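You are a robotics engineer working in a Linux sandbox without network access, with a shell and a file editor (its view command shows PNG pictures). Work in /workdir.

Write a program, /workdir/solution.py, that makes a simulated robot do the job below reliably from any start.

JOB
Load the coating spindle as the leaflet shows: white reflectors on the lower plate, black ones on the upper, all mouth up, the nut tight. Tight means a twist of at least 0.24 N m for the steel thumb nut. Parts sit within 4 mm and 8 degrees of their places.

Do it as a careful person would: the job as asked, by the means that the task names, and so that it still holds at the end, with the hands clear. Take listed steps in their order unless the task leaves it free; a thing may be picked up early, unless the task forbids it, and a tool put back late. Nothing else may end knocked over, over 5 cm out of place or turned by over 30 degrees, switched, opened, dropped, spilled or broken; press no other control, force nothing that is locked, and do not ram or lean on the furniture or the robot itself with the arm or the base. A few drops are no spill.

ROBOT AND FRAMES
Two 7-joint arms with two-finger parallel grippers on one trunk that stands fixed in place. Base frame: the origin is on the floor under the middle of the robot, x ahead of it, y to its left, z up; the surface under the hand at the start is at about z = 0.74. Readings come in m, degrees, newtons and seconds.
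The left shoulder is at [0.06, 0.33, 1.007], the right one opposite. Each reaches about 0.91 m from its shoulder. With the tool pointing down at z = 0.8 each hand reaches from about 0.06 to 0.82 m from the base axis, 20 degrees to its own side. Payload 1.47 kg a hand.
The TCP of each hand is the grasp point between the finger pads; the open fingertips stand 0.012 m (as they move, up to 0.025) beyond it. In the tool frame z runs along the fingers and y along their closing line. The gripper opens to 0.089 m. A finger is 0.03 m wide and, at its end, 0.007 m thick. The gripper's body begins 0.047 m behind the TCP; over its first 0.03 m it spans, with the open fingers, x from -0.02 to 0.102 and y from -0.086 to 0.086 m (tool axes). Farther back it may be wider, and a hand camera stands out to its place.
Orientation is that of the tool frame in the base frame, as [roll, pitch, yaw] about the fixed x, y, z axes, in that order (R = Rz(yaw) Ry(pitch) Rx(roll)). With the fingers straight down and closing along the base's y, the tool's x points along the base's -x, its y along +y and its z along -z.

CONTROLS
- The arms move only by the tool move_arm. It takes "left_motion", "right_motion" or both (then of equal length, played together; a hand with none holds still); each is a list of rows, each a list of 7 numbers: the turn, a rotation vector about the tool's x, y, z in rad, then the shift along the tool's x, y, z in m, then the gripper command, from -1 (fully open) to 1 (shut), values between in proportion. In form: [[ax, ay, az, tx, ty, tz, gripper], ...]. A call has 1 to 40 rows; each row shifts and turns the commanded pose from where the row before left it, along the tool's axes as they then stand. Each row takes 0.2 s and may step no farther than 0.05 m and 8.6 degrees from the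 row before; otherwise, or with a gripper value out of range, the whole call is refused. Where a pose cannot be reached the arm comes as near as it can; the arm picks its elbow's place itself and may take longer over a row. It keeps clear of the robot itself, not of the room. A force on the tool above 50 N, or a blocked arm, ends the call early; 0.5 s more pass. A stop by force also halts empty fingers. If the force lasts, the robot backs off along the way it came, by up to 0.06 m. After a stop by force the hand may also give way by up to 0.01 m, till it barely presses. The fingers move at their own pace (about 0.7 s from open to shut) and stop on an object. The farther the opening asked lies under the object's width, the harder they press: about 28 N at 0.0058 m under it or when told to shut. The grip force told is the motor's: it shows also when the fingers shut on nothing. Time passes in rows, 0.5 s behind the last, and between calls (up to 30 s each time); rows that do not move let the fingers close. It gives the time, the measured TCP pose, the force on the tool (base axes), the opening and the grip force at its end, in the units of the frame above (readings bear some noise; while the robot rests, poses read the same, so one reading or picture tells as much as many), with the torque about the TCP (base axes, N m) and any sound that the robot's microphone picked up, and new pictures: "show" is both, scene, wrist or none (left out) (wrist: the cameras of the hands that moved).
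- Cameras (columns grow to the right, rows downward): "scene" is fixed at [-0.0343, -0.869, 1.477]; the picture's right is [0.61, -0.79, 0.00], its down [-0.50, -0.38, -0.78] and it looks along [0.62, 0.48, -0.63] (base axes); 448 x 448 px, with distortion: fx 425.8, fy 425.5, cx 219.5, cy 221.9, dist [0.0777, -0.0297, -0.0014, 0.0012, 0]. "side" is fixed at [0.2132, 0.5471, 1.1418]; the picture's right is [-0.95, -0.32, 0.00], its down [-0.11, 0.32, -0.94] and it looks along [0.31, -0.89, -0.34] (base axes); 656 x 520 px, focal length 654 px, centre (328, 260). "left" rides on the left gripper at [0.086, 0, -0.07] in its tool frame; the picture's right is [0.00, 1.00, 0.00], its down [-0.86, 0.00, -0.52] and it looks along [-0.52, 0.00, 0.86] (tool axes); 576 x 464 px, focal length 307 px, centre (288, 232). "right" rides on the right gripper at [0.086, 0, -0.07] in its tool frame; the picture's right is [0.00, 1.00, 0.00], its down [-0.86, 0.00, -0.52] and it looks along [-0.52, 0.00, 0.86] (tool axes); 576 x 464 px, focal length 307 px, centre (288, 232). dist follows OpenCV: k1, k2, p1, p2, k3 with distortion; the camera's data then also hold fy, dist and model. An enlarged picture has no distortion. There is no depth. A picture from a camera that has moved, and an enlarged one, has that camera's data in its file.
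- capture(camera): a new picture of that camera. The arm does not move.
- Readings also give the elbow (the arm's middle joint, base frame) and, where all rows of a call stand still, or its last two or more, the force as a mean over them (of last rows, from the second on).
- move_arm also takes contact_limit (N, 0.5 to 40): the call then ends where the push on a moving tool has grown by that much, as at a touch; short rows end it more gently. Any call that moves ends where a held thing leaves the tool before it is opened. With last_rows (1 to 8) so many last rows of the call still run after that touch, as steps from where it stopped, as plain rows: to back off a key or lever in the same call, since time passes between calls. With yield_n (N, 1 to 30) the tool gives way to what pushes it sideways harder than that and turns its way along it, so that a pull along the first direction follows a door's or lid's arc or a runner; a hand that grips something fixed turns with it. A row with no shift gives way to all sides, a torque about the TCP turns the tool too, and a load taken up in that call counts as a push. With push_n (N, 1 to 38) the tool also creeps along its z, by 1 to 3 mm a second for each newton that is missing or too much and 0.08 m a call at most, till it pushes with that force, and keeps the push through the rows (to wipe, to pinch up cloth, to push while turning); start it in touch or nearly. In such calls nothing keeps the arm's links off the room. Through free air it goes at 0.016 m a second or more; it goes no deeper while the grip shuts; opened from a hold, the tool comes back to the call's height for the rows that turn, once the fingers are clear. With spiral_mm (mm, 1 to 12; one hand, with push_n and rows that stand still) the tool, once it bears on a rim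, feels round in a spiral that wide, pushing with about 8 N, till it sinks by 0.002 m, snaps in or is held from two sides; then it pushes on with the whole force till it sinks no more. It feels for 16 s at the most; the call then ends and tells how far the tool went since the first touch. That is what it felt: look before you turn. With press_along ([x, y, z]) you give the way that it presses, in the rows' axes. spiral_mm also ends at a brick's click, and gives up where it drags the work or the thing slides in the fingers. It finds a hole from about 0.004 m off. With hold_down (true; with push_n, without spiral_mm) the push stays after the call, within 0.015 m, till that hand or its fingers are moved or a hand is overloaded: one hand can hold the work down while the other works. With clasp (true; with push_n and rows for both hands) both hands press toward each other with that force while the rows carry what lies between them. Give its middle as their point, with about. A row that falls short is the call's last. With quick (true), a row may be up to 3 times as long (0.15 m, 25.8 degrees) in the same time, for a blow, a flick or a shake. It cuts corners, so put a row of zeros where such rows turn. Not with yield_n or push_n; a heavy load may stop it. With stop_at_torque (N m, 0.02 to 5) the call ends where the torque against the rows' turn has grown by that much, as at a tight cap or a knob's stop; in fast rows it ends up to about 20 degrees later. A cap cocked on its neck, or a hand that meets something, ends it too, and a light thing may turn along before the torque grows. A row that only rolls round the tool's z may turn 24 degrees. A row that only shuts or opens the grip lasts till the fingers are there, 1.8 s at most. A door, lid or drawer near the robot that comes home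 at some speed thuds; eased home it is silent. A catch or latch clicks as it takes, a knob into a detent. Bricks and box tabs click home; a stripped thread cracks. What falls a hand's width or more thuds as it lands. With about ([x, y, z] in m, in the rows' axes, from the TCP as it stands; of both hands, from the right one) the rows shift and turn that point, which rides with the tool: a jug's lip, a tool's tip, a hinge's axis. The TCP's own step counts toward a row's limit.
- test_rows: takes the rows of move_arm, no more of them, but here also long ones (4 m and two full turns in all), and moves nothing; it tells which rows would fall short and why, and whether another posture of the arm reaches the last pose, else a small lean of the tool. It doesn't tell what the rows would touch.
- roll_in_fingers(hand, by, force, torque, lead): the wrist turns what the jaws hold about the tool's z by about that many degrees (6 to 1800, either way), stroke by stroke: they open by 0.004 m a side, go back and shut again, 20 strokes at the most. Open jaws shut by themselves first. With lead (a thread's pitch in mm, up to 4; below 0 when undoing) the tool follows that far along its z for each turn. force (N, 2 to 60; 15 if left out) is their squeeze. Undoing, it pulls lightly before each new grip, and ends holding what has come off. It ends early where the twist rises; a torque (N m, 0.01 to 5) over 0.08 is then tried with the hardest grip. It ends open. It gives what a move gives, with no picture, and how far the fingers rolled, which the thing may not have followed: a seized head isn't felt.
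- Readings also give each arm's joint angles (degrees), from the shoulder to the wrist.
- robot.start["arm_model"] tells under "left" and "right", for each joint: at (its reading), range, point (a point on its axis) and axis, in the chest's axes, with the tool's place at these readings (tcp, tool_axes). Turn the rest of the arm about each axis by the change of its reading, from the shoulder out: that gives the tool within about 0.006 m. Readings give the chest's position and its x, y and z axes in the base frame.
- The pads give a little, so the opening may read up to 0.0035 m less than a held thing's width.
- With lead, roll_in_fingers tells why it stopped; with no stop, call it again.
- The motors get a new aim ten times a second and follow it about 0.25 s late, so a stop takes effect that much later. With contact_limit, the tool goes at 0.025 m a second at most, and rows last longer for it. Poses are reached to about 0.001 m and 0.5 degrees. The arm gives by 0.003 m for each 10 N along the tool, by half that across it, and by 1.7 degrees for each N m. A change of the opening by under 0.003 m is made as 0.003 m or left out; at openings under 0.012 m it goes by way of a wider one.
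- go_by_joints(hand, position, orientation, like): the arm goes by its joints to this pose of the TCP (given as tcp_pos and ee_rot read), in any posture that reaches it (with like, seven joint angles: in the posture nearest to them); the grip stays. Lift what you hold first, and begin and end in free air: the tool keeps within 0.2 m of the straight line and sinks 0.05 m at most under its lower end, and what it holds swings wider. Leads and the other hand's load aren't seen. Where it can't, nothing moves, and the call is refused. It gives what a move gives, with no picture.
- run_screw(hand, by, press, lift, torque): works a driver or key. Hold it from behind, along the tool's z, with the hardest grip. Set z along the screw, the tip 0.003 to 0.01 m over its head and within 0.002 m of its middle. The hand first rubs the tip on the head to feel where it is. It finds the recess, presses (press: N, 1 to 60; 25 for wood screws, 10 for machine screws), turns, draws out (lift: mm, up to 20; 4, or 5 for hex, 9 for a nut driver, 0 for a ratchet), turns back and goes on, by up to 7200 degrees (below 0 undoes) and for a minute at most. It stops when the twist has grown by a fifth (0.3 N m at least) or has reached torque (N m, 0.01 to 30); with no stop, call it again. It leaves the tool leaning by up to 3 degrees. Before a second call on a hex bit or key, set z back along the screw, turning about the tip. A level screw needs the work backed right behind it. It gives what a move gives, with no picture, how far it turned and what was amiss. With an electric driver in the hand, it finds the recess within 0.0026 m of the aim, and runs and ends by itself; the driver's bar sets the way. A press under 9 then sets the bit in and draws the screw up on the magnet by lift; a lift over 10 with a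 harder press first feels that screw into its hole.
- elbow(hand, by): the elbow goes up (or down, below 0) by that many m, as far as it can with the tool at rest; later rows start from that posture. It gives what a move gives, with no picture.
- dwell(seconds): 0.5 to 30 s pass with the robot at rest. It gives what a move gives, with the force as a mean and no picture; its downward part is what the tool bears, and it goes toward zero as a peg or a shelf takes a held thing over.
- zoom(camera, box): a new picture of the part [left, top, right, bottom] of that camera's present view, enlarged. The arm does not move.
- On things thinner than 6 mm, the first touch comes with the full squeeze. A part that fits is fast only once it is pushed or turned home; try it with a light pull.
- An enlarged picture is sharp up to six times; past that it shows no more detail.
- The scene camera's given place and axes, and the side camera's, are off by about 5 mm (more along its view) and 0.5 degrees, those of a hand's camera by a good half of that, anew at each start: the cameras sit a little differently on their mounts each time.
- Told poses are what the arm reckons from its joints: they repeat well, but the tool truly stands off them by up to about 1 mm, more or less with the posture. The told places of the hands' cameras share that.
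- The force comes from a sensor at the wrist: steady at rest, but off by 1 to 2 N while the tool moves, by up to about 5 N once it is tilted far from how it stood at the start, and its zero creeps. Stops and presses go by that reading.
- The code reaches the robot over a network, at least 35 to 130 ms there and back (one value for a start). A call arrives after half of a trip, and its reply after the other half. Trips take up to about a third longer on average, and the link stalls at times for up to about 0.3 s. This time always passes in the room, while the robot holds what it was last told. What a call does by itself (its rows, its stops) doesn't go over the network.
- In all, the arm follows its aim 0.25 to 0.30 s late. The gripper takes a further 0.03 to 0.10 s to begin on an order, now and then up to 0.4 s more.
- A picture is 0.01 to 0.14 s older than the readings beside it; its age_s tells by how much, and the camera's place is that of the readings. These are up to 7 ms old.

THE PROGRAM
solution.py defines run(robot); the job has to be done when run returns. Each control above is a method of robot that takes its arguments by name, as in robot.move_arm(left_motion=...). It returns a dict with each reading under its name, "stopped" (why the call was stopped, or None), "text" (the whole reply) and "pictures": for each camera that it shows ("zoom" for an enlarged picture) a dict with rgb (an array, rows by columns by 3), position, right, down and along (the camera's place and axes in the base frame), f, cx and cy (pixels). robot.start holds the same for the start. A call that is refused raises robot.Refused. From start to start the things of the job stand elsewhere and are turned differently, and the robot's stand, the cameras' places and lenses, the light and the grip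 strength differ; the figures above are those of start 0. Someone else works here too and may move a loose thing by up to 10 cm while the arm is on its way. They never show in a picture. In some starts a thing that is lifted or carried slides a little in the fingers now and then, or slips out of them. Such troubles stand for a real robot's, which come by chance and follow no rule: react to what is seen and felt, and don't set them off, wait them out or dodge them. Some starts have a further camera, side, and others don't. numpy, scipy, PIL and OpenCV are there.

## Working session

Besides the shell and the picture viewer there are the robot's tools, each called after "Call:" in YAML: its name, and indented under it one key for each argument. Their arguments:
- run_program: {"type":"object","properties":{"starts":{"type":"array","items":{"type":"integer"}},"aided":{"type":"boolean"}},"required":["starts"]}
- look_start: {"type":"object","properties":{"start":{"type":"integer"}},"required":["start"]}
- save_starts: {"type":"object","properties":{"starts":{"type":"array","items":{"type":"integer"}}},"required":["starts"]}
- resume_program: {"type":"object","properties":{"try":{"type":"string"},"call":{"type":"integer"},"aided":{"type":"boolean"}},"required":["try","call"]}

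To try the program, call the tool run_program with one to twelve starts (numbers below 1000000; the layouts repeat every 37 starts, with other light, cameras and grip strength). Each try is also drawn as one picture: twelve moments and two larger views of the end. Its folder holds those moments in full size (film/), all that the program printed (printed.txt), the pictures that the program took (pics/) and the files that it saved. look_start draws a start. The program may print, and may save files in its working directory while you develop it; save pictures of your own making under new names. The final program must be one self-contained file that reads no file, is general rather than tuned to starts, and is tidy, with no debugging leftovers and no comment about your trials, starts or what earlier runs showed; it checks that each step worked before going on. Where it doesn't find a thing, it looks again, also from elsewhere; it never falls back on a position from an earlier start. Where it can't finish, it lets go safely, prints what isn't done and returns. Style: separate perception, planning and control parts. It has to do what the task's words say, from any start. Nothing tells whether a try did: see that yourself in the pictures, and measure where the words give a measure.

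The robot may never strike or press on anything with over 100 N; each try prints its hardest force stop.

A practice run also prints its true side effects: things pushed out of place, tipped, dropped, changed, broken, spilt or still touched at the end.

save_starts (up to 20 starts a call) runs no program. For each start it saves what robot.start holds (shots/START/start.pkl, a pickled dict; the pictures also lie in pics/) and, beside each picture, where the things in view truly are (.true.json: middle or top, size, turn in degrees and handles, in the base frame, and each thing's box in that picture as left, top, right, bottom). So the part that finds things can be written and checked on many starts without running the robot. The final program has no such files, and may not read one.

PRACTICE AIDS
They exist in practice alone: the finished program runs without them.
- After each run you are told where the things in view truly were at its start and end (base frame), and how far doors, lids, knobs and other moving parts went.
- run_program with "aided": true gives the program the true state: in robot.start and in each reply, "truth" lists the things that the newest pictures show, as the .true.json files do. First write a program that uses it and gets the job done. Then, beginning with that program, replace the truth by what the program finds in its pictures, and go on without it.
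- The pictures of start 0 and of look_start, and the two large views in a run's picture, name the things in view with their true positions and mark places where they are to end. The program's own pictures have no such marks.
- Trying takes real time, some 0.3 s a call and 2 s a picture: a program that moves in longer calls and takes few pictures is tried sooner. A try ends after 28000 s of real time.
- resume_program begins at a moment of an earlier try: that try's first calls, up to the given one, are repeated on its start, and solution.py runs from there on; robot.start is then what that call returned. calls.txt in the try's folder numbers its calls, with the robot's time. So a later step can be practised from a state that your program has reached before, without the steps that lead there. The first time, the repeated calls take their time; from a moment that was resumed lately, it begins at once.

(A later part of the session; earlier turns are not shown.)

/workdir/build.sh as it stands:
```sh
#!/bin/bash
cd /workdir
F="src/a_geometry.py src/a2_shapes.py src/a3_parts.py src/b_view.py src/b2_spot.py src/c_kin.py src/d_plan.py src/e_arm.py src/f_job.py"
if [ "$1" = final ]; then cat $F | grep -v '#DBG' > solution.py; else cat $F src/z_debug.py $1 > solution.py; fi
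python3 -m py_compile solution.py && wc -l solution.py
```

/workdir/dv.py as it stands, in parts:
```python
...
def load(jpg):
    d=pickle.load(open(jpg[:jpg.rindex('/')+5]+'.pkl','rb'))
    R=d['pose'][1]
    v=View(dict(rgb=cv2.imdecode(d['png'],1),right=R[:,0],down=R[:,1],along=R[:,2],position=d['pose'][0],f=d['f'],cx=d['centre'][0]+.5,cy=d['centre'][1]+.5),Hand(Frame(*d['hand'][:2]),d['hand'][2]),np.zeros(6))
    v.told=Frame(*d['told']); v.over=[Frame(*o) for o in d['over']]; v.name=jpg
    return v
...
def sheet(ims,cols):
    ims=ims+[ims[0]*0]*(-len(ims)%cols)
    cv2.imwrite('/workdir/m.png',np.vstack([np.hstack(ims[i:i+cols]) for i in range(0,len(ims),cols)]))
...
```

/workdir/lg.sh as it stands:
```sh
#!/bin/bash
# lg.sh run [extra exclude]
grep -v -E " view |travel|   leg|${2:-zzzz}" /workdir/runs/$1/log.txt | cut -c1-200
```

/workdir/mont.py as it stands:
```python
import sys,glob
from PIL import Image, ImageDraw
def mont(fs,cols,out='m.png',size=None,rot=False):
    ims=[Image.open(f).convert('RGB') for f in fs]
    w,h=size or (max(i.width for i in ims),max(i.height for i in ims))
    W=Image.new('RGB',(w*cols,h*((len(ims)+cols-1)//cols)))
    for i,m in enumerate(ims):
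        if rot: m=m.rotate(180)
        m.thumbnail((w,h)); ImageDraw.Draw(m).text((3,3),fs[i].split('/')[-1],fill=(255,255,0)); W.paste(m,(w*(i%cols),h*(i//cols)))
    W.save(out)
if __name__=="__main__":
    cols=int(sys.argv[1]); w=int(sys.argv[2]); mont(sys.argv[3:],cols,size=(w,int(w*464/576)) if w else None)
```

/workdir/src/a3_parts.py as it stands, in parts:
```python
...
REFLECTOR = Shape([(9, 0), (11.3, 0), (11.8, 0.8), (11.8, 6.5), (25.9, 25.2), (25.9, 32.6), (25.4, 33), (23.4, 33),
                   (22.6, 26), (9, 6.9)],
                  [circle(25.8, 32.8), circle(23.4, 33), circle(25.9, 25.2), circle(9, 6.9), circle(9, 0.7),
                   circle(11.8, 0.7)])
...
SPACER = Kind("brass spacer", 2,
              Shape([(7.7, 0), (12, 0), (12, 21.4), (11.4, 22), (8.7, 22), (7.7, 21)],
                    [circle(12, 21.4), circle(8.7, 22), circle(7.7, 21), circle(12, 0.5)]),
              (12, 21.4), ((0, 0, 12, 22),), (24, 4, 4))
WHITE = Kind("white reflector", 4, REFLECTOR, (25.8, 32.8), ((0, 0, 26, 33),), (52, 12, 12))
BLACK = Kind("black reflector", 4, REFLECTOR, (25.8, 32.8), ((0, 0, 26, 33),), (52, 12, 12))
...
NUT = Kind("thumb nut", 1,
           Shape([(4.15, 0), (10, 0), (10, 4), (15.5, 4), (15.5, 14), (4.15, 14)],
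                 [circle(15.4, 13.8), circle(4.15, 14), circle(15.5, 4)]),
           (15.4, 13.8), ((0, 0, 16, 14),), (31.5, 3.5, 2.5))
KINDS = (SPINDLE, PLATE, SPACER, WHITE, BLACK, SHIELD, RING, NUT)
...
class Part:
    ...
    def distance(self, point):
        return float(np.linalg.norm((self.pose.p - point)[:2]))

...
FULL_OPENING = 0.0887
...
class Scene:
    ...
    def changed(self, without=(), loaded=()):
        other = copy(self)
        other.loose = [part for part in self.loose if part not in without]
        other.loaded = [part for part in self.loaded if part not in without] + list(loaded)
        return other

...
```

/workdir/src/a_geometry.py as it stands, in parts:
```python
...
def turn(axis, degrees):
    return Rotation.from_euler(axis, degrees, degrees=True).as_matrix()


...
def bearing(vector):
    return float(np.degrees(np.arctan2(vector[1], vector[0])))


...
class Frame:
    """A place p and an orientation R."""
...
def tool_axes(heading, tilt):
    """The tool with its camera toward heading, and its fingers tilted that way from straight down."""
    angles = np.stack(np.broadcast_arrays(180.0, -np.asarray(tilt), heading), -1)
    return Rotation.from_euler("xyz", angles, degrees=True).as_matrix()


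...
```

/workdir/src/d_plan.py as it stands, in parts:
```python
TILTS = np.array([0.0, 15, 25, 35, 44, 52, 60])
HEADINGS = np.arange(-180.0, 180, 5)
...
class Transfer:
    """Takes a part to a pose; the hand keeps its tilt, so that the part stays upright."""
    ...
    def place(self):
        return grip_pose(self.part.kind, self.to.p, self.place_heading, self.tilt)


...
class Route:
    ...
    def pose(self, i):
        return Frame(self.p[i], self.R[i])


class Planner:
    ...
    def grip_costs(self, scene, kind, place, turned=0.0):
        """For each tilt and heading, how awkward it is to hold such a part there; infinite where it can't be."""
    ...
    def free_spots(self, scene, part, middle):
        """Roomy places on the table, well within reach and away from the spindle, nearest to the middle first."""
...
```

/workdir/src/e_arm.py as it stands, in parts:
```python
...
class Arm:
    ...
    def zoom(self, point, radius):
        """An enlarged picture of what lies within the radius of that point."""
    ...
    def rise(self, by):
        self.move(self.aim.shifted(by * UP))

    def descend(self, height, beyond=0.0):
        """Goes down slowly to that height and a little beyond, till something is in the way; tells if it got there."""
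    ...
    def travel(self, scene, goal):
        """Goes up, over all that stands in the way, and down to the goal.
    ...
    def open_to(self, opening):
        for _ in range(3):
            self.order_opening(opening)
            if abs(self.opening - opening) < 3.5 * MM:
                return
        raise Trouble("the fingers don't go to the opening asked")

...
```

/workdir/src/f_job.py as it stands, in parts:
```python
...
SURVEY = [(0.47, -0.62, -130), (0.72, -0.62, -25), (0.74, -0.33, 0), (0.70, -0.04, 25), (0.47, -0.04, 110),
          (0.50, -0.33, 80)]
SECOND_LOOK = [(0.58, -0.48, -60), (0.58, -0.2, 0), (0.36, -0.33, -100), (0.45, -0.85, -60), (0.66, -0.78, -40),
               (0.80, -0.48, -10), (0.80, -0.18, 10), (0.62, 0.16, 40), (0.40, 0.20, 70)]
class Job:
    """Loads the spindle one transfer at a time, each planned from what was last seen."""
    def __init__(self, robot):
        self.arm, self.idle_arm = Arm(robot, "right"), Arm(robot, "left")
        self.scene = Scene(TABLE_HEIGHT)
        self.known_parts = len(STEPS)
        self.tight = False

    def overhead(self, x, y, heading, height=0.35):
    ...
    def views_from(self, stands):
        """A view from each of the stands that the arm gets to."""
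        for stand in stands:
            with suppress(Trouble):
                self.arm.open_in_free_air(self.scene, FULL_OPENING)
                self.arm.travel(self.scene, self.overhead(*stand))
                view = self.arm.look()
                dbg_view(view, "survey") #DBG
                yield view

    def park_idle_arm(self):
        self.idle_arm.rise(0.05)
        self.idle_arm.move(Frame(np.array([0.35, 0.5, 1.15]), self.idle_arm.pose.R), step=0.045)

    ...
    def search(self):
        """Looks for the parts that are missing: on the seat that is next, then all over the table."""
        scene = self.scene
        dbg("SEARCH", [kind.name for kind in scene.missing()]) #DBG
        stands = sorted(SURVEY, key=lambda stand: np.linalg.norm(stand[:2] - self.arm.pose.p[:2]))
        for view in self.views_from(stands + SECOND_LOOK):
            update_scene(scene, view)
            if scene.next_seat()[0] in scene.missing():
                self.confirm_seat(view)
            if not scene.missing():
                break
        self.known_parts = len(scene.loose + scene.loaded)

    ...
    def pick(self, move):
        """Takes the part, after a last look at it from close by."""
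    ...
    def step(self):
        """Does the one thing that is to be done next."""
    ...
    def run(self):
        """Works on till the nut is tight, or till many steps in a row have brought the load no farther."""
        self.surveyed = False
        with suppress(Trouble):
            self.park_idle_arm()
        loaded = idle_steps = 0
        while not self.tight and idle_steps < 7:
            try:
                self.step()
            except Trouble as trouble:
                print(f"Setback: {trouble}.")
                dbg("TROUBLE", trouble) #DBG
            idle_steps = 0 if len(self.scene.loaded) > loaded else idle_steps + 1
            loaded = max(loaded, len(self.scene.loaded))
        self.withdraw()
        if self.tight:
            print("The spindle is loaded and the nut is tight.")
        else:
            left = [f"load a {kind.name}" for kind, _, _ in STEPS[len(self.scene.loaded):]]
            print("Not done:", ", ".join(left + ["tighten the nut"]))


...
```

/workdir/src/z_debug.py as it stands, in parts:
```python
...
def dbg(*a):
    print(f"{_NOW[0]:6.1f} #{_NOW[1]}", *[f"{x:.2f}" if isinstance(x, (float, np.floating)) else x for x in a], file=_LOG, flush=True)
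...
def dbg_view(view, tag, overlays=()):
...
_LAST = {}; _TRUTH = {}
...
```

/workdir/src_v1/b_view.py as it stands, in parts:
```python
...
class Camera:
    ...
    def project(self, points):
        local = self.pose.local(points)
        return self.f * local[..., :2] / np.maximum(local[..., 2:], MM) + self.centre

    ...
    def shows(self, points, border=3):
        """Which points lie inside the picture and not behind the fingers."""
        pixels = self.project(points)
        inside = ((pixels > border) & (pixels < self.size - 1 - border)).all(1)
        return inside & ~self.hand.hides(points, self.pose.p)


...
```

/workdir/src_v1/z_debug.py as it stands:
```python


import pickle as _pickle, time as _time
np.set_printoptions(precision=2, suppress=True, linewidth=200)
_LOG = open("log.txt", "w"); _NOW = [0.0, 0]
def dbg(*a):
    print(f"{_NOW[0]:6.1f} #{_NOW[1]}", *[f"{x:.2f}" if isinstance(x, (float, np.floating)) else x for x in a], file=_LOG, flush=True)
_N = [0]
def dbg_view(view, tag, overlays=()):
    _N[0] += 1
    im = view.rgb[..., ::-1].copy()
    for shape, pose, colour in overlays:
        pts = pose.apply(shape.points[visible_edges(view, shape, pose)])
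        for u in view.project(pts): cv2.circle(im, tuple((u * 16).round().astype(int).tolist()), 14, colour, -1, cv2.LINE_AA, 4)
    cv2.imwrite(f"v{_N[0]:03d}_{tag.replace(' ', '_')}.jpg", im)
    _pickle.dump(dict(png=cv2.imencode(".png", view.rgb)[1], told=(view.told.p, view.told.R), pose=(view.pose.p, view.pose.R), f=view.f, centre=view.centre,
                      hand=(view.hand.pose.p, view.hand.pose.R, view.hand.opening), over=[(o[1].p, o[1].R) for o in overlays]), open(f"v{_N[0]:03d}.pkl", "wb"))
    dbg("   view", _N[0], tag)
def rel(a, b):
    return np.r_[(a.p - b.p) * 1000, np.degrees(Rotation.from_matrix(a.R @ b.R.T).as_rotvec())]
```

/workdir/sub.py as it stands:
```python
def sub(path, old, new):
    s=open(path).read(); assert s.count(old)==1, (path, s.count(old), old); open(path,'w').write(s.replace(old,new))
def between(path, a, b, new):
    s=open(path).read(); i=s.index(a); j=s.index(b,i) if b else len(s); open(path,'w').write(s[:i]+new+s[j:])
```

```bash
cd /workdir && for r in 021_start1 021_start7; do echo == $r; grep -v -E " view |settle" runs/$r/log.txt | grep -B6 -A5 "left the fingers" | cut -c1-170; done; echo; echo == 6;  ./lg.sh 021_start6 settle | sed -n '/PICK thumb nut/,$p' | cut -c1-170 | head -70
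```

```text
== 021_start1
 146.1 #93    descend False [-0.26 -0.17 -0.37] [0.0, -0.1, -0.2] 0.10 65.50
 147.1 #94    grasp white reflector w 50.40 18.00 [0.0, -0.2, -0.1]
 147.1 #94    stand [-2.59 -9.66 30.  ]
 147.1 #94    travel 19 top 945.00 to [ 698.15 -310.44  842.  ] [75.  -0.2]
 148.6 #95    TEXT ['stopped in row 3 (right hand): the held thing left the tool; the commanded pose is now the measured one']
 148.6 #95    TRUTH white raw reflector [ 537. -303.  756.] yaw -160.00 tilt 0 from tcp [11.2   0.46 70.5 ]
 148.6 #95 TROUBLE the white reflector has left the fingers
 148.6 #95 SEARCH ['white reflector']
 149.9 #96    travel 22 top 986.30 to [ 493.14 -368.6   986.3 ] [80. 30.]
 152.9 #97       leg [ -15.   -5.   -5.  122.   31.   71. -112.] [ 5. -0. -5.  0. -0. -0.  0.]
 152.9 #98    NEW white reflector [ 537.59 -302.78  740.  ] 0.62 []
 152.9 #98 PICK white reflector [ 537.59 -302.78  740.  ] tilt 0.00 5.00 75.00 loads True
--
 405.1 #303    stand [-40.  -0.  30.]
 405.1 #303    travel 44 top 949.40 to [ 620.45 -340.08  949.4 ] [ 0. -0.]
 406.4 #304    TRUTH shield disc [519.  69. 800.] yaw 135.00 tilt 0 from tcp [-0.05 -0.17 21.1 ]
 407.9 #305    TEXT ['heard: thud', 'stopped (right hand): the held thing left the tool; the commanded pose is now the measured one']
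 407.9 #305    TRUTH shield disc [ 635. -161.  747.] yaw 119.00 tilt 0 from tcp [ 19.87  -3.95 155.32]
 407.9 #305       leg [15. 25.  1. 95. -0. 60.  0.] [16.  7.  1. -2. -0. -5.  1.]
 407.9 #305 TROUBLE the shield disc has left the fingers
 407.9 #305 SEARCH ['shield disc']
 409.9 #306    travel 14 top 986.30 to [664.45 -56.52 986.3 ] [25. 30.]
 411.4 #307       leg [ 24.  18.   0. 102.   1.  30.  -1.] [-0.  0.  0. -0.  0.  0.  0.]
 411.4 #308    NEW shield disc [ 635.56 -161.35  740.  ] 0.55 []
 411.4 #308 PICK shield disc [ 635.56 -161.35  740.  ] tilt 0.00 15.00 0.00 loads True
== 021_start7
 133.8 #77    held [ 0.16 -0.25  0.21 -0.02  0.03 -0.01] world [ 0.35 -0.   -0.08 -0.04 -0.01  0.  ] 0.71 87
 133.8 #78    mark [ 0.1  -0.09 -0.    0.   -0.   -0.  ] 0.61 48
 135.0 #79    TRUTH brass spacer [ 660. -440.  917.] yaw -154.00 tilt 0 from tcp [-6.8   0.51 22.43]
 135.8 #80    TRUTH brass spacer [ 660. -440.  905.] yaw -154.00 tilt 0 from tcp [-5.88  0.31 22.46]
 139.7 #81    TEXT ['stopped in row 17 (right hand): the held thing left the tool; the commanded pose is now the measured one']
 139.7 #81    TRUTH brass spacer [ 660. -440.  794.] yaw -148.00 tilt 0 from tcp [-23.89   0.55  46.98]
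 139.7 #81 TROUBLE the brass spacer has left the fingers
 139.7 #81 SEARCH ['brass spacer']
 142.6 #83    travel 11 top 986.45 to [ 701.05 -330.25  986.45] [-0. 30.]
 144.9 #84       leg [ -0.  14.   0. 108.  -0.  28.   0.] [-0.  0.  0. -0. -0.  0.  0.]
 144.9 #85    seated [-0.46  0.01 -0.  ] 0.00 0.49 68
 144.9 #85 PICK white reflector [ 555.58 -374.64  740.  ] tilt 0.00 -5.00 75.00 loads True

== 6
 408.3 #297 PICK thumb nut [ 581.54 -230.36  740.  ] tilt 0.00 10.00 -5.00 loads True
 412.9 #301    seen [-0.48  0.12 -0.    0.   -0.    0.52] 0.70
 416.6 #303    descend False [-0.07  0.14 -0.17] [-0.1, 0.4, 0.4] 0.10 45.10
 417.7 #304    grasp thumb nut w 30.70 20.10 [0.0, 0.4, 0.5]
 417.7 #304    stand [-9.96  0.87 15.  ]
 419.1 #305    TEXT ['stopped in row 3 (right hand): the held thing left the tool; the commanded pose is now the measured one']
 419.1 #305    TRUTH steel thumb nut [ 553. -281.  747.] yaw -140.00 tilt 180 from tcp [-36.54  45.32  74.44]
 419.1 #305 TROUBLE the thumb nut has left the fingers
 419.1 #305 SEARCH ['thumb nut']
 424.3 #309    NEW thumb nut [ 553.4 -280.6  740. ] 0.55 []
 424.3 #309 PICK thumb nut [ 553.4 -280.6  740. ] tilt 0.00 95.00 -5.00 loads True
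 429.4 #312    seen [ 0.65  2.64 -0.   -0.    0.   -1.4 ] 0.39
 433.9 #315    descend False [-0.09  0.49 -0.47] [-0.2, 0.5, 0.6] 0.10 45.90
 435.5 #316    grasp thumb nut w 31.40 24.40 [-0.3, 0.7, 0.5]
 435.5 #316    stand [-9.96  0.87 15.  ]
 436.8 #317    TRUTH steel thumb nut [ 553. -281.  800.] yaw -140.00 tilt 180 from tcp [-2.93 -0.28 20.59]
 438.2 #318    TRUTH steel thumb nut [ 585. -310.  881.] yaw -171.00 tilt 180 from tcp [-3.03  0.28 21.19]
 440.1 #319    TRUTH steel thumb nut [ 640. -378.  918.] yaw 129.00 tilt 180 from tcp [-3.32  0.25 20.5 ]
 441.1 #320    TRUTH steel thumb nut [ 648. -388.  918.] yaw 120.00 tilt 180 from tcp [-3.57 -0.12 20.19]
 441.9 #321    TRUTH steel thumb nut [ 647. -388.  913.] yaw 120.00 tilt 180 from tcp [-3.35  0.03 20.79]
 441.9 #322    held [ 0.07 -0.16 -0.41  0.07 -0.24  0.  ] world [ 0.09  0.15  0.41  0.09  0.24 -0.  ] 0.29 75
 441.9 #324    held [ 4.42  0.9  -8.05 -0.01 -6.27  0.  ] world [ 4.31 -1.29  8.05  0.54  6.24  0.01] 0.39 77
 441.9 #325    mark [-0.18 -0.21 -0.    0.   -0.    0.  ] 0.67 48
 441.9 #325 TROUBLE the thumb nut sits askew in the fingers
 444.1 #326    TRUTH steel thumb nut [ 614. -378.  907.] yaw 127.00 tilt 179 from tcp [-2.87  0.24 20.54]
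 445.4 #327    TRUTH steel thumb nut [ 537. -357.  846.] yaw 142.00 tilt 176 from tcp [-3.47 -0.45 21.29]
 446.5 #328    TRUTH steel thumb nut [ 493. -347.  798.] yaw 150.00 tilt 174 from tcp [-3.2  -0.33 20.87]
 446.5 #329    held [ 0.25 -0.89 -0.8   0.1  -0.31  0.01] world [-0.23  0.87  0.82 -0.05  0.33 -0.  ] 0.31 76
 446.5 #331    held [ 4.34 -0.95  1.05  0.01 19.13 -0.  ] world [  3.61   2.74  -0.56   8.12 -17.32   0.04] 0.27 75
 448.0 #332    TRUTH steel thumb nut [ 493. -347.  775.] yaw 150.00 tilt 174 from tcp [-3.13 -0.25 20.98]
 450.3 #333    TRUTH steel thumb nut [ 493. -347.  747.] yaw 151.00 tilt 180 from tcp [-3.14  0.34 19.98]
 450.3 #333    descend True [-0.08  0.89  6.23] [-0.1, 0.4, -0.1] 24.00 31.40
 451.5 #334    descend True [ 0.22 -0.01  5.63] [0.0, 0.5, 0.0] 24.10 31.40
 451.5 #334 TROUBLE something is in the way of putting the thumb nut down
 454.5 #336    TRUTH steel thumb nut [ 498. -178.  800.] yaw 147.00 tilt 180 from tcp [-2.73 -0.05 18.91]
 454.5 #337    held [-1.74 -1.27  1.38 -0.05 -1.   -0.01] world [-1.91  0.65 -1.57 -0.39  0.92  0.  ] 0.42 75
 454.5 #339    held [-2.17 -0.82  1.52  0.06 -1.27  0.01] world [-2.14  0.09 -1.76 -0.38  1.22  0.  ] 0.41 76
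 455.9 #340    TRUTH steel thumb nut [ 500. -179.  778.] yaw 147.00 tilt 179 from tcp [-2.75  0.08 19.71]
 458.4 #341    TRUTH steel thumb nut [ 500. -179.  747.] yaw 147.00 tilt 180 from tcp [-2.75  0.08 19.71]
 458.4 #341    descend True [0.3  0.26 4.46] [-0.3, 0.5, 0.7] 24.50 31.40
 459.6 #342    descend True [-0.1   0.56  4.36] [-0.3, 0.3, 0.8] 23.40 31.40
 459.6 #342 TROUBLE something is in the way of putting the thumb nut down
 463.0 #344    TRUTH steel thumb nut [480. -16. 801.] yaw 162.00 tilt 179 from tcp [-2.9   0.54 19.19]
 463.0 #345    held [-0.32  0.65  0.28 -0.02 -0.31 -0.  ] world [ 0.14 -0.69 -0.31 -0.2   0.24 -0.  ] 0.44 75
 463.0 #347    held [-5.97  0.29  8.54 -0.33  2.66 -0.03] world [-3.76 -3.02 -9.24  1.26 -2.37 -0.  ] 0.39 76
 465.5 #348    TRUTH steel thumb nut [479. -14. 779.] yaw 162.00 tilt 179 from tcp [-2.9  -0.26 18.98]
 468.0 #349    TRUTH steel thumb nut [480. -14. 747.] yaw 162.00 tilt 179 from tcp [-3.36  0.45 19.63]
 468.0 #349    descend True [1.06 0.45 4.17] [0.1, 0.3, 0.2] 24.10 31.40
 469.2 #350    descend True [0.86 0.65 4.17] [0.2, 0.6, 0.7] 24.10 31.40
 469.2 #350 TROUBLE something is in the way of putting the thumb nut down
 472.1 #352    TRUTH steel thumb nut [ 666. -224.  801.] yaw 137.00 tilt 179 from tcp [-3.22 -0.14 19.65]
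 472.1 #353    held [-0.17 -0.54  0.69 -0.12 -0.33 -0.02] world [-0.17  0.52 -0.71 -0.18  0.31 -0.  ] 0.40 75
 472.1 #355    held [-0.08 -1.7   3.32 -0.03 10.69 -0.  ] world [  0.06   1.73  -3.3    1.81 -10.53   0.02] 0.33 79
 473.7 #356    TRUTH steel thumb nut [ 666. -223.  779.] yaw 137.00 tilt 179 from tcp [-2.62 -0.08 19.12]
 476.2 #357    TRUTH steel thumb nut [ 667. -224.  747.] yaw 137.00 tilt 179 from tcp [-2.94  0.56 19.78]
 476.2 #357    descend True [ 1.07 -0.01  3.59] [-0.1, 0.1, 0.7] 24.50 31.40
 477.4 #358    descend True [ 0.67 -0.01  3.59] [-0.3, 0.2, 0.7] 24.30 31.40
 477.4 #358 TROUBLE something is in the way of putting the thumb nut down
 480.0 #360    TRUTH steel thumb nut [ 648. -330.  902.] yaw 117.00 tilt 179 from tcp [-3.19  0.07 19.34]
 481.1 #361    TRUTH steel thumb nut [ 626. -398.  916.] yaw 103.00 tilt 179 from tcp [-2.67  0.13 19.32]
 482.9 #362    TRUTH steel thumb nut [ 579. -487.  867.] yaw 83.00 tilt 179 from tcp [-2.68  0.32 19.52]
 484.8 #363    TRUTH steel thumb nut [ 544. -533.  801.] yaw 72.00 tilt 179 from tcp [-3.28  0.76 19.94]
 484.8 #364    held [ 0.14  0.92  0.02  0.05 -0.23  0.01] world [-0.67 -0.65  0.01  0.22  0.09 -0.  ] 0.42 76
 484.8 #366    held [-6.73  0.47  8.9  -0.04  1.2  -0.  ] world [-3.51  4.14 -9.76 -1.01 -0.66  0.  ] 0.43 75
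 486.3 #367    TRUTH steel thumb nut [ 548. -537.  789.] yaw 72.00 tilt 180 from tcp [-3.    1.11 19.48]
 488.9 #368    TRUTH steel thumb nut [ 549. -538.  749.] yaw 72.00 tilt 180 from tcp [-2.28  0.59 19.37]
 488.9 #368    descend False [ 0.5   0.32 -4.65] [0.0, 0.2, 0.0] 24.30 31.40
```

```bash
cd /workdir
cp -r src src_v2; ls runs/021_start6 | grep -E "nut|survey" | tr '\n' ' '; ls runs/020_start1 | grep -E "v01[5-9]|v02[0-9]" | grep jpg | tr '\n' ' '; python3 - <<'E'
import pickle,numpy as np
st=pickle.load(open('/workdir/shots/1/start.pkl','rb')); print(st['arm_model']['right']['range'])
E
cat > t_r.py <<'E'
from dv import *
import glob
ims=[]
def crop(f,c,r=45,k=5):
    v=load(f); u=v.project(np.array(c)).round().astype(int)
    im=cv2.getRectSubPix(v.rgb[...,::-1].copy(),(2*r,2*r),tuple(map(float,u))); ims.append(cv2.resize(im,(400,400),interpolation=cv2.INTER_CUBIC))
for n in (16,17,18): crop(glob.glob(f'runs/020_start1/v0{n}_*.jpg')[0],[.783,-.356,.758])
fs=sorted(glob.glob('runs/021_start6/v*pick_thumb_nut.jpg')); crop(fs[0],[.581,-.23,.747],50); crop(fs[1],[.553,-.281,.747],50)
f=sorted(glob.glob('runs/021_start6/v*held_lot_ring.jpg'))[0]; v=load(f); crop(f,v.over[0].p+[0,0,.005],230)
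sheet(ims,3)
E
python3 t_r.py
```

```text
v001_survey.jpg v002_survey.jpg v003_survey.jpg v004_survey.jpg v005_survey.jpg v006_survey.jpg v073_pick_thumb_nut.jpg v074_survey.jpg v075_pick_thumb_nut.jpg v076_held_thumb_nut.jpg v077_held_thumb_nut.jpg v079_held_thumb_nut.jpg v080_held_thumb_nut.jpg v081_held_thumb_nut.jpg v082_held_thumb_nut.jpg v083_held_thumb_nut.jpg v084_held_thumb_nut.jpg v085_held_thumb_nut.jpg v086_held_thumb_nut.jpg v087_held_thumb_nut.jpg v088_held_thumb_nut.jpg v015_pick_black_reflector.jpg v016_survey.jpg v017_survey.jpg v018_survey.jpg v019_survey.jpg v020_survey.jpg v021_survey.jpg v022_survey.jpg v023_survey.jpg v024_survey.jpg v025_survey.jpg v026_survey.jpg v027_survey.jpg v028_survey.jpg v029_survey.jpg [[-175.0, 175.0], [-116.0, 118.0], [-175.0, 175.0], [-3.0, 181.0], [-175.0, 175.0], [-95.0, 178.0], [-175.0, 175.0]]
```

View /workdir/m.png

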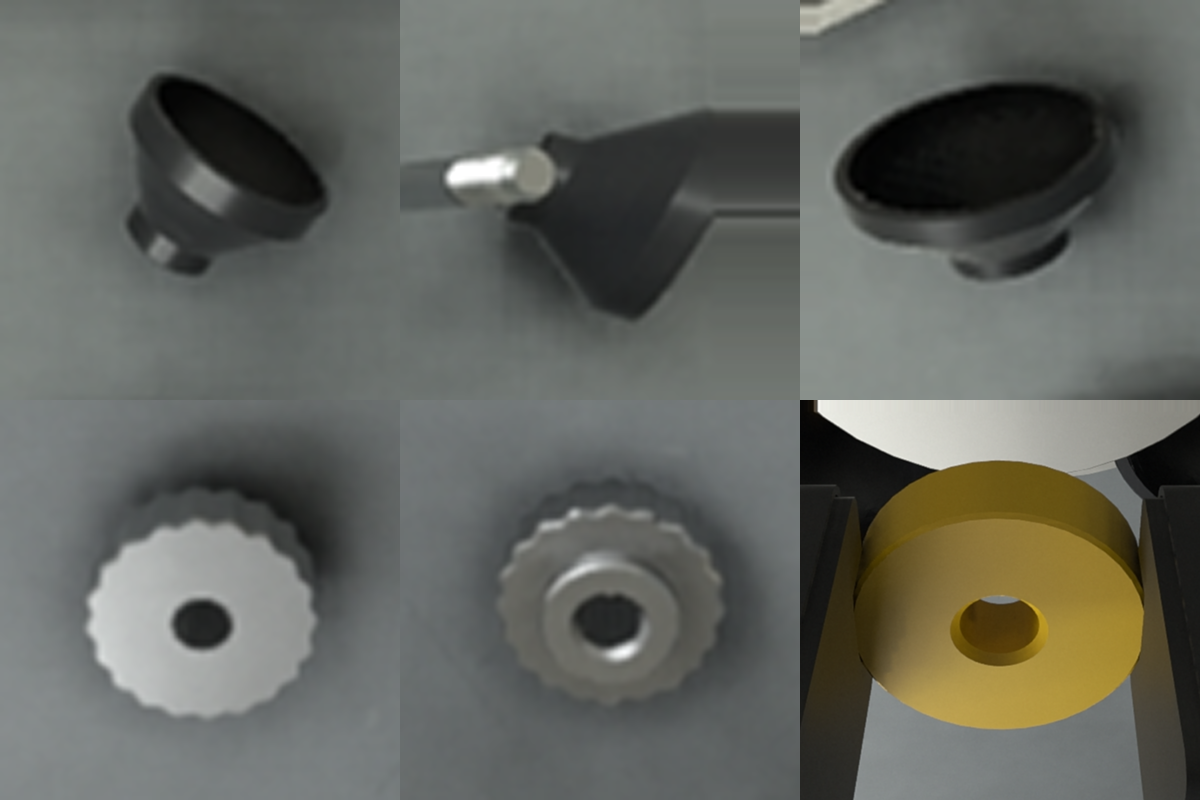

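```bash
cd /workdir && cat >> src/z_debug.py <<'E'


def dbg_state(job):
    sc = job.scene
    if not sc.spindle: return
    f = lambda p: (p.kind.name, p.pose.p.round(5).tolist(), Rotation.from_matrix(p.pose.R).as_rotvec().round(5).tolist())
    with open("state.txt", "a") as out:
        print(_NOW[1], repr(dict(spindle=f(sc.spindle), loaded=[f(p) for p in sc.loaded], loose=[f(p) for p in sc.loose], mount=job.arm.mount_error.tolist(),
              leaflet=(sc.leaflet.p.tolist(), sc.leaflet.yaw), order=job.arm.order, held=job.arm.kind and job.arm.kind.name)), file=out)
def dbg_restore(job, st, call):
    kinds = {k.name: k for k in KINDS}
    g = lambda t: Part(kinds[t[0]], Frame(np.array(t[1]), Rotation.from_rotvec(t[2]).as_matrix()))
    sc = job.scene
    sc.spindle, sc.loaded, sc.loose = g(st["spindle"]), [g(t) for t in st["loaded"]], [g(t) for t in st["loose"]]
    sc.leaflet, sc.unseen = Frame(np.array(st["leaflet"][0]), turn("z", st["leaflet"][1])), REFLECTOR.height
    job.arm.mount_error, job.arm.order, job.surveyed = np.array(st["mount"]), st["order"], True
    job.park_idle_arm = lambda: None
    _NOW[1] = call
E
python3 - <<'E'
from sub import *
sub('src/f_job.py','''        scene = self.scene
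        if not self.surveyed:''','''        scene = self.scene
        dbg_state(self) #DBG
        if not self.surveyed:''')
sub('src/f_job.py','''        self.surveyed = False
        with suppress(Trouble):
            self.park''','''        with suppress(Trouble):
            self.park''')
sub('src/f_job.py','        self.tight = False\n','        self.surveyed = self.tight = False\n')
E
cat > x_drop.py <<'E'


def run(robot):
    job = Job(robot); arm, scene = job.arm, job.scene
    job.park_idle_arm()
    while len(scene.loaded) < 4: job.step()
    def drop(kind, tilt0, tilt1, place, height):
        parts = sorted([p for p in scene.loose if p.kind is kind], key=lambda p: p.distance(np.array([.55, -.33, 0])))
        for part in parts:
            costs = arm.planner.grip_costs(scene.changed(without=[part]), kind, part.pose.p)[list(TILTS).index(tilt0)]
            if np.isfinite(costs.min()): break
        h = HEADINGS[costs.argmin()]
        job.pick(Transfer(part, part.pose, tilt0, h, h, 0, False))
        if place is None: place = arm.planner.free_spots(scene, part, part.pose.p)[0]; scene.blocked.append(place)
        arm.travel(scene, Frame(np.r_[place[:2], 0.74 + max(height, 0.13)], tool_axes(bearing(place - arm.kinematics.shoulder), tilt1)))
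        arm.descend(0.74 + height)
        arm.open_to(kind.opening + 0.01); arm.rise(0.08)
        return place
    places = []
    for args in ((WHITE, 0, 40, scene.spindle.pose.p + [-0.045, -0.03, 0], 0.11), (BLACK, 0, 50, None, 0.05), (WHITE, 44, -70, None, 0.09), (SPACER, 44, -30, None, 0.04), (NUT, 44, -35, None, 0.04), (BLACK, 44, -75, None, 0.1)):
        try: places.append(drop(*args))
        except Exception as e:
            dbg("DROPFAIL", repr(e))
            if arm.kind: arm.open_to(FULL_OPENING)
    dbg_state(job)
    scene.unseen = 0.05
    for view in job.views_from(SURVEY + SECOND_LOOK[:3]):
        for t in _LAST["truth"]:
            c = np.array(t["centre"])
            if t["tilt"] > 5 and view.shows(c[None], 40)[0]:
                z = arm.zoom(c, 0.06); dbg_view(z, "zoom " + t["name"])
E
./build.sh x_drop.py
```

```text
1688 solution.py
```

Call:
run_program:
  starts: [12]
  aided: true

```text
start 12: the program ran to its end; ended at 292 s after 235 calls; force stops 0; side effects: none; picture: runs/022_start12/film.png
truly, at the start (base frame, m): tier plate middle [0.797, -0.035, 0.753], turned 73.0 degrees; brass spacer middle [0.677, -0.134, 0.751], turned 177.0 degrees; white raw reflector middle [0.473, -0.269, 0.756], turned -81.0 degrees; white raw reflector middle [0.547, -0.131, 0.756], turned 82.0 degrees; white raw reflector middle [0.442, -0.131, 0.756], turned 47.0 degrees; white raw reflector middle [0.562, -0.209, 0.756], turned 175.0 degrees; tier plate middle [0.671, -0.581, 0.753], turned 173.0 degrees; brass spacer middle [0.531, -0.543, 0.751], turned 53.0 degrees; black raw reflector middle [0.409, -0.351, 0.756], turned -47.0 degrees; black raw reflector middle [0.437, -0.485, 0.756], turned -19.0 degrees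; black raw reflector middle [0.727, -0.395, 0.756], turned -118.0 degrees; black raw reflector middle [0.459, -0.723, 0.756], turned -56.0 degrees; shield disc middle [0.401, 0.009, 0.747], turned -8.0 degrees; lot ring middle [0.674, -0.209, 0.745], turned 18.0 degrees; steel thumb nut middle [0.567, -0.291, 0.747], turned 22.0 degrees; coating spindle middle [0.61, -0.39, 0.815], turned -90.0 degrees
truly, at the end (base frame, m): tier plate middle [0.797, -0.035, 0.753], turned 73.0 degrees; brass spacer middle [0.677, -0.134, 0.751], turned 177.0 degrees; white raw reflector middle [0.65, -0.352, 0.785], turned -15.0 degrees; white raw reflector middle [0.582, -0.416, 0.794], turned 53.0 degrees; white raw reflector middle [0.393, -0.155, 0.756], turned 94.0 degrees; white raw reflector middle [0.65, -0.43, 0.785], turned 57.0 degrees; tier plate middle [0.61, -0.39, 0.769], turned 179.0 degrees; brass spacer middle [0.61, -0.39, 0.794], turned 61.0 degrees; black raw reflector middle [0.409, -0.351, 0.756], turned -48.0 degrees; black raw reflector middle [0.436, -0.485, 0.756], turned -19.0 degrees; black raw reflector middle [0.727, -0.395, 0.756], turned -118.0 degrees; black raw reflector middle [0.459, -0.723, 0.756], turned -56.0 degrees; shield disc middle [0.401, 0.009, 0.747], turned -8.0 degrees; lot ring middle [0.674, -0.209, 0.745], turned 18.0 degrees; steel thumb nut middle [0.497, -0.531, 0.756], turned 63.0 degrees; coating spindle middle [0.61, -0.39, 0.815], turned -90.0 degrees
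```

```bash
cd /workdir && awk '$1>140' runs/022_start12/log.txt | grep -E "DROPFAIL|PICK|TEXT|grasp|TRUTH.*(75[0-9]|79[0-9])\.\]" | cut -c1-170 | tail -32; ls runs/022_start12/*zoom*.jpg | wc -l; python3 mont.py 6 300 runs/022_start12/*zoom*.jpg
```

```text
 148.2 #100    TRUTH white raw reflector [ 649. -431.  798.] yaw 55.00 tilt 0 from tcp [ 0.26  0.96 17.61]
 151.5 #104 PICK white reflector [ 547.64 -130.44  740.  ] tilt 0 20.00 20.00 loads False
 162.1 #112    grasp white reflector w 51.50 27.50 [-0.1, -0.5, -0.1]
 170.9 #118    TRUTH white raw reflector [ 582. -416.  794.] yaw 53.00 tilt 21 from tcp [-23.55  -6.58  52.92]
 172.3 #119 PICK black reflector [ 409.43 -351.11  740.  ] tilt 0 -5.00 -5.00 loads False
 179.8 #125    grasp black reflector w 50.50 19.00 [0.1, 0.1, 0.1]
 179.8 #125 DROPFAIL Trouble('no free way was found')
 181.2 #126 PICK white reflector [ 441.9  -130.64  740.  ] tilt 44 -40.00 -40.00 loads False
 193.4 #135    grasp white reflector w 51.50 27.10 [0.0, -0.8, 2.8]
 204.1 #140    TRUTH white raw reflector [ 393. -155.  756.] yaw 94.00 tilt 0 from tcp [122.89   2.13 112.9 ]
 204.1 #140 PICK brass spacer [ 677.24 -133.73  740.  ] tilt 44 20.00 20.00 loads False
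 215.4 #147    grasp brass spacer w 23.60 27.80 [0.7, -0.7, 0.1]
 215.4 #147 DROPFAIL Trouble('no free way was found')
 216.8 #148 PICK thumb nut [ 567.32 -290.61  740.  ] tilt 44 -65.00 -65.00 loads False
 239.9 #170    grasp thumb nut w 31.90 27.70 [0.8, -0.2, 0.1]
 257.6 #182    TRUTH steel thumb nut [ 497. -531.  756.] yaw 63.00 tilt 90 from tcp [ -2.59 -11.07  30.4 ]
 258.9 #183 PICK black reflector [ 437.12 -484.58  740.  ] tilt 44 -90.00 -90.00 loads False
 268.1 #189    grasp black reflector w 50.80 21.70 [0.9, -0.1, -0.2]
 268.1 #189 DROPFAIL Trouble('no free way was found')
8
```

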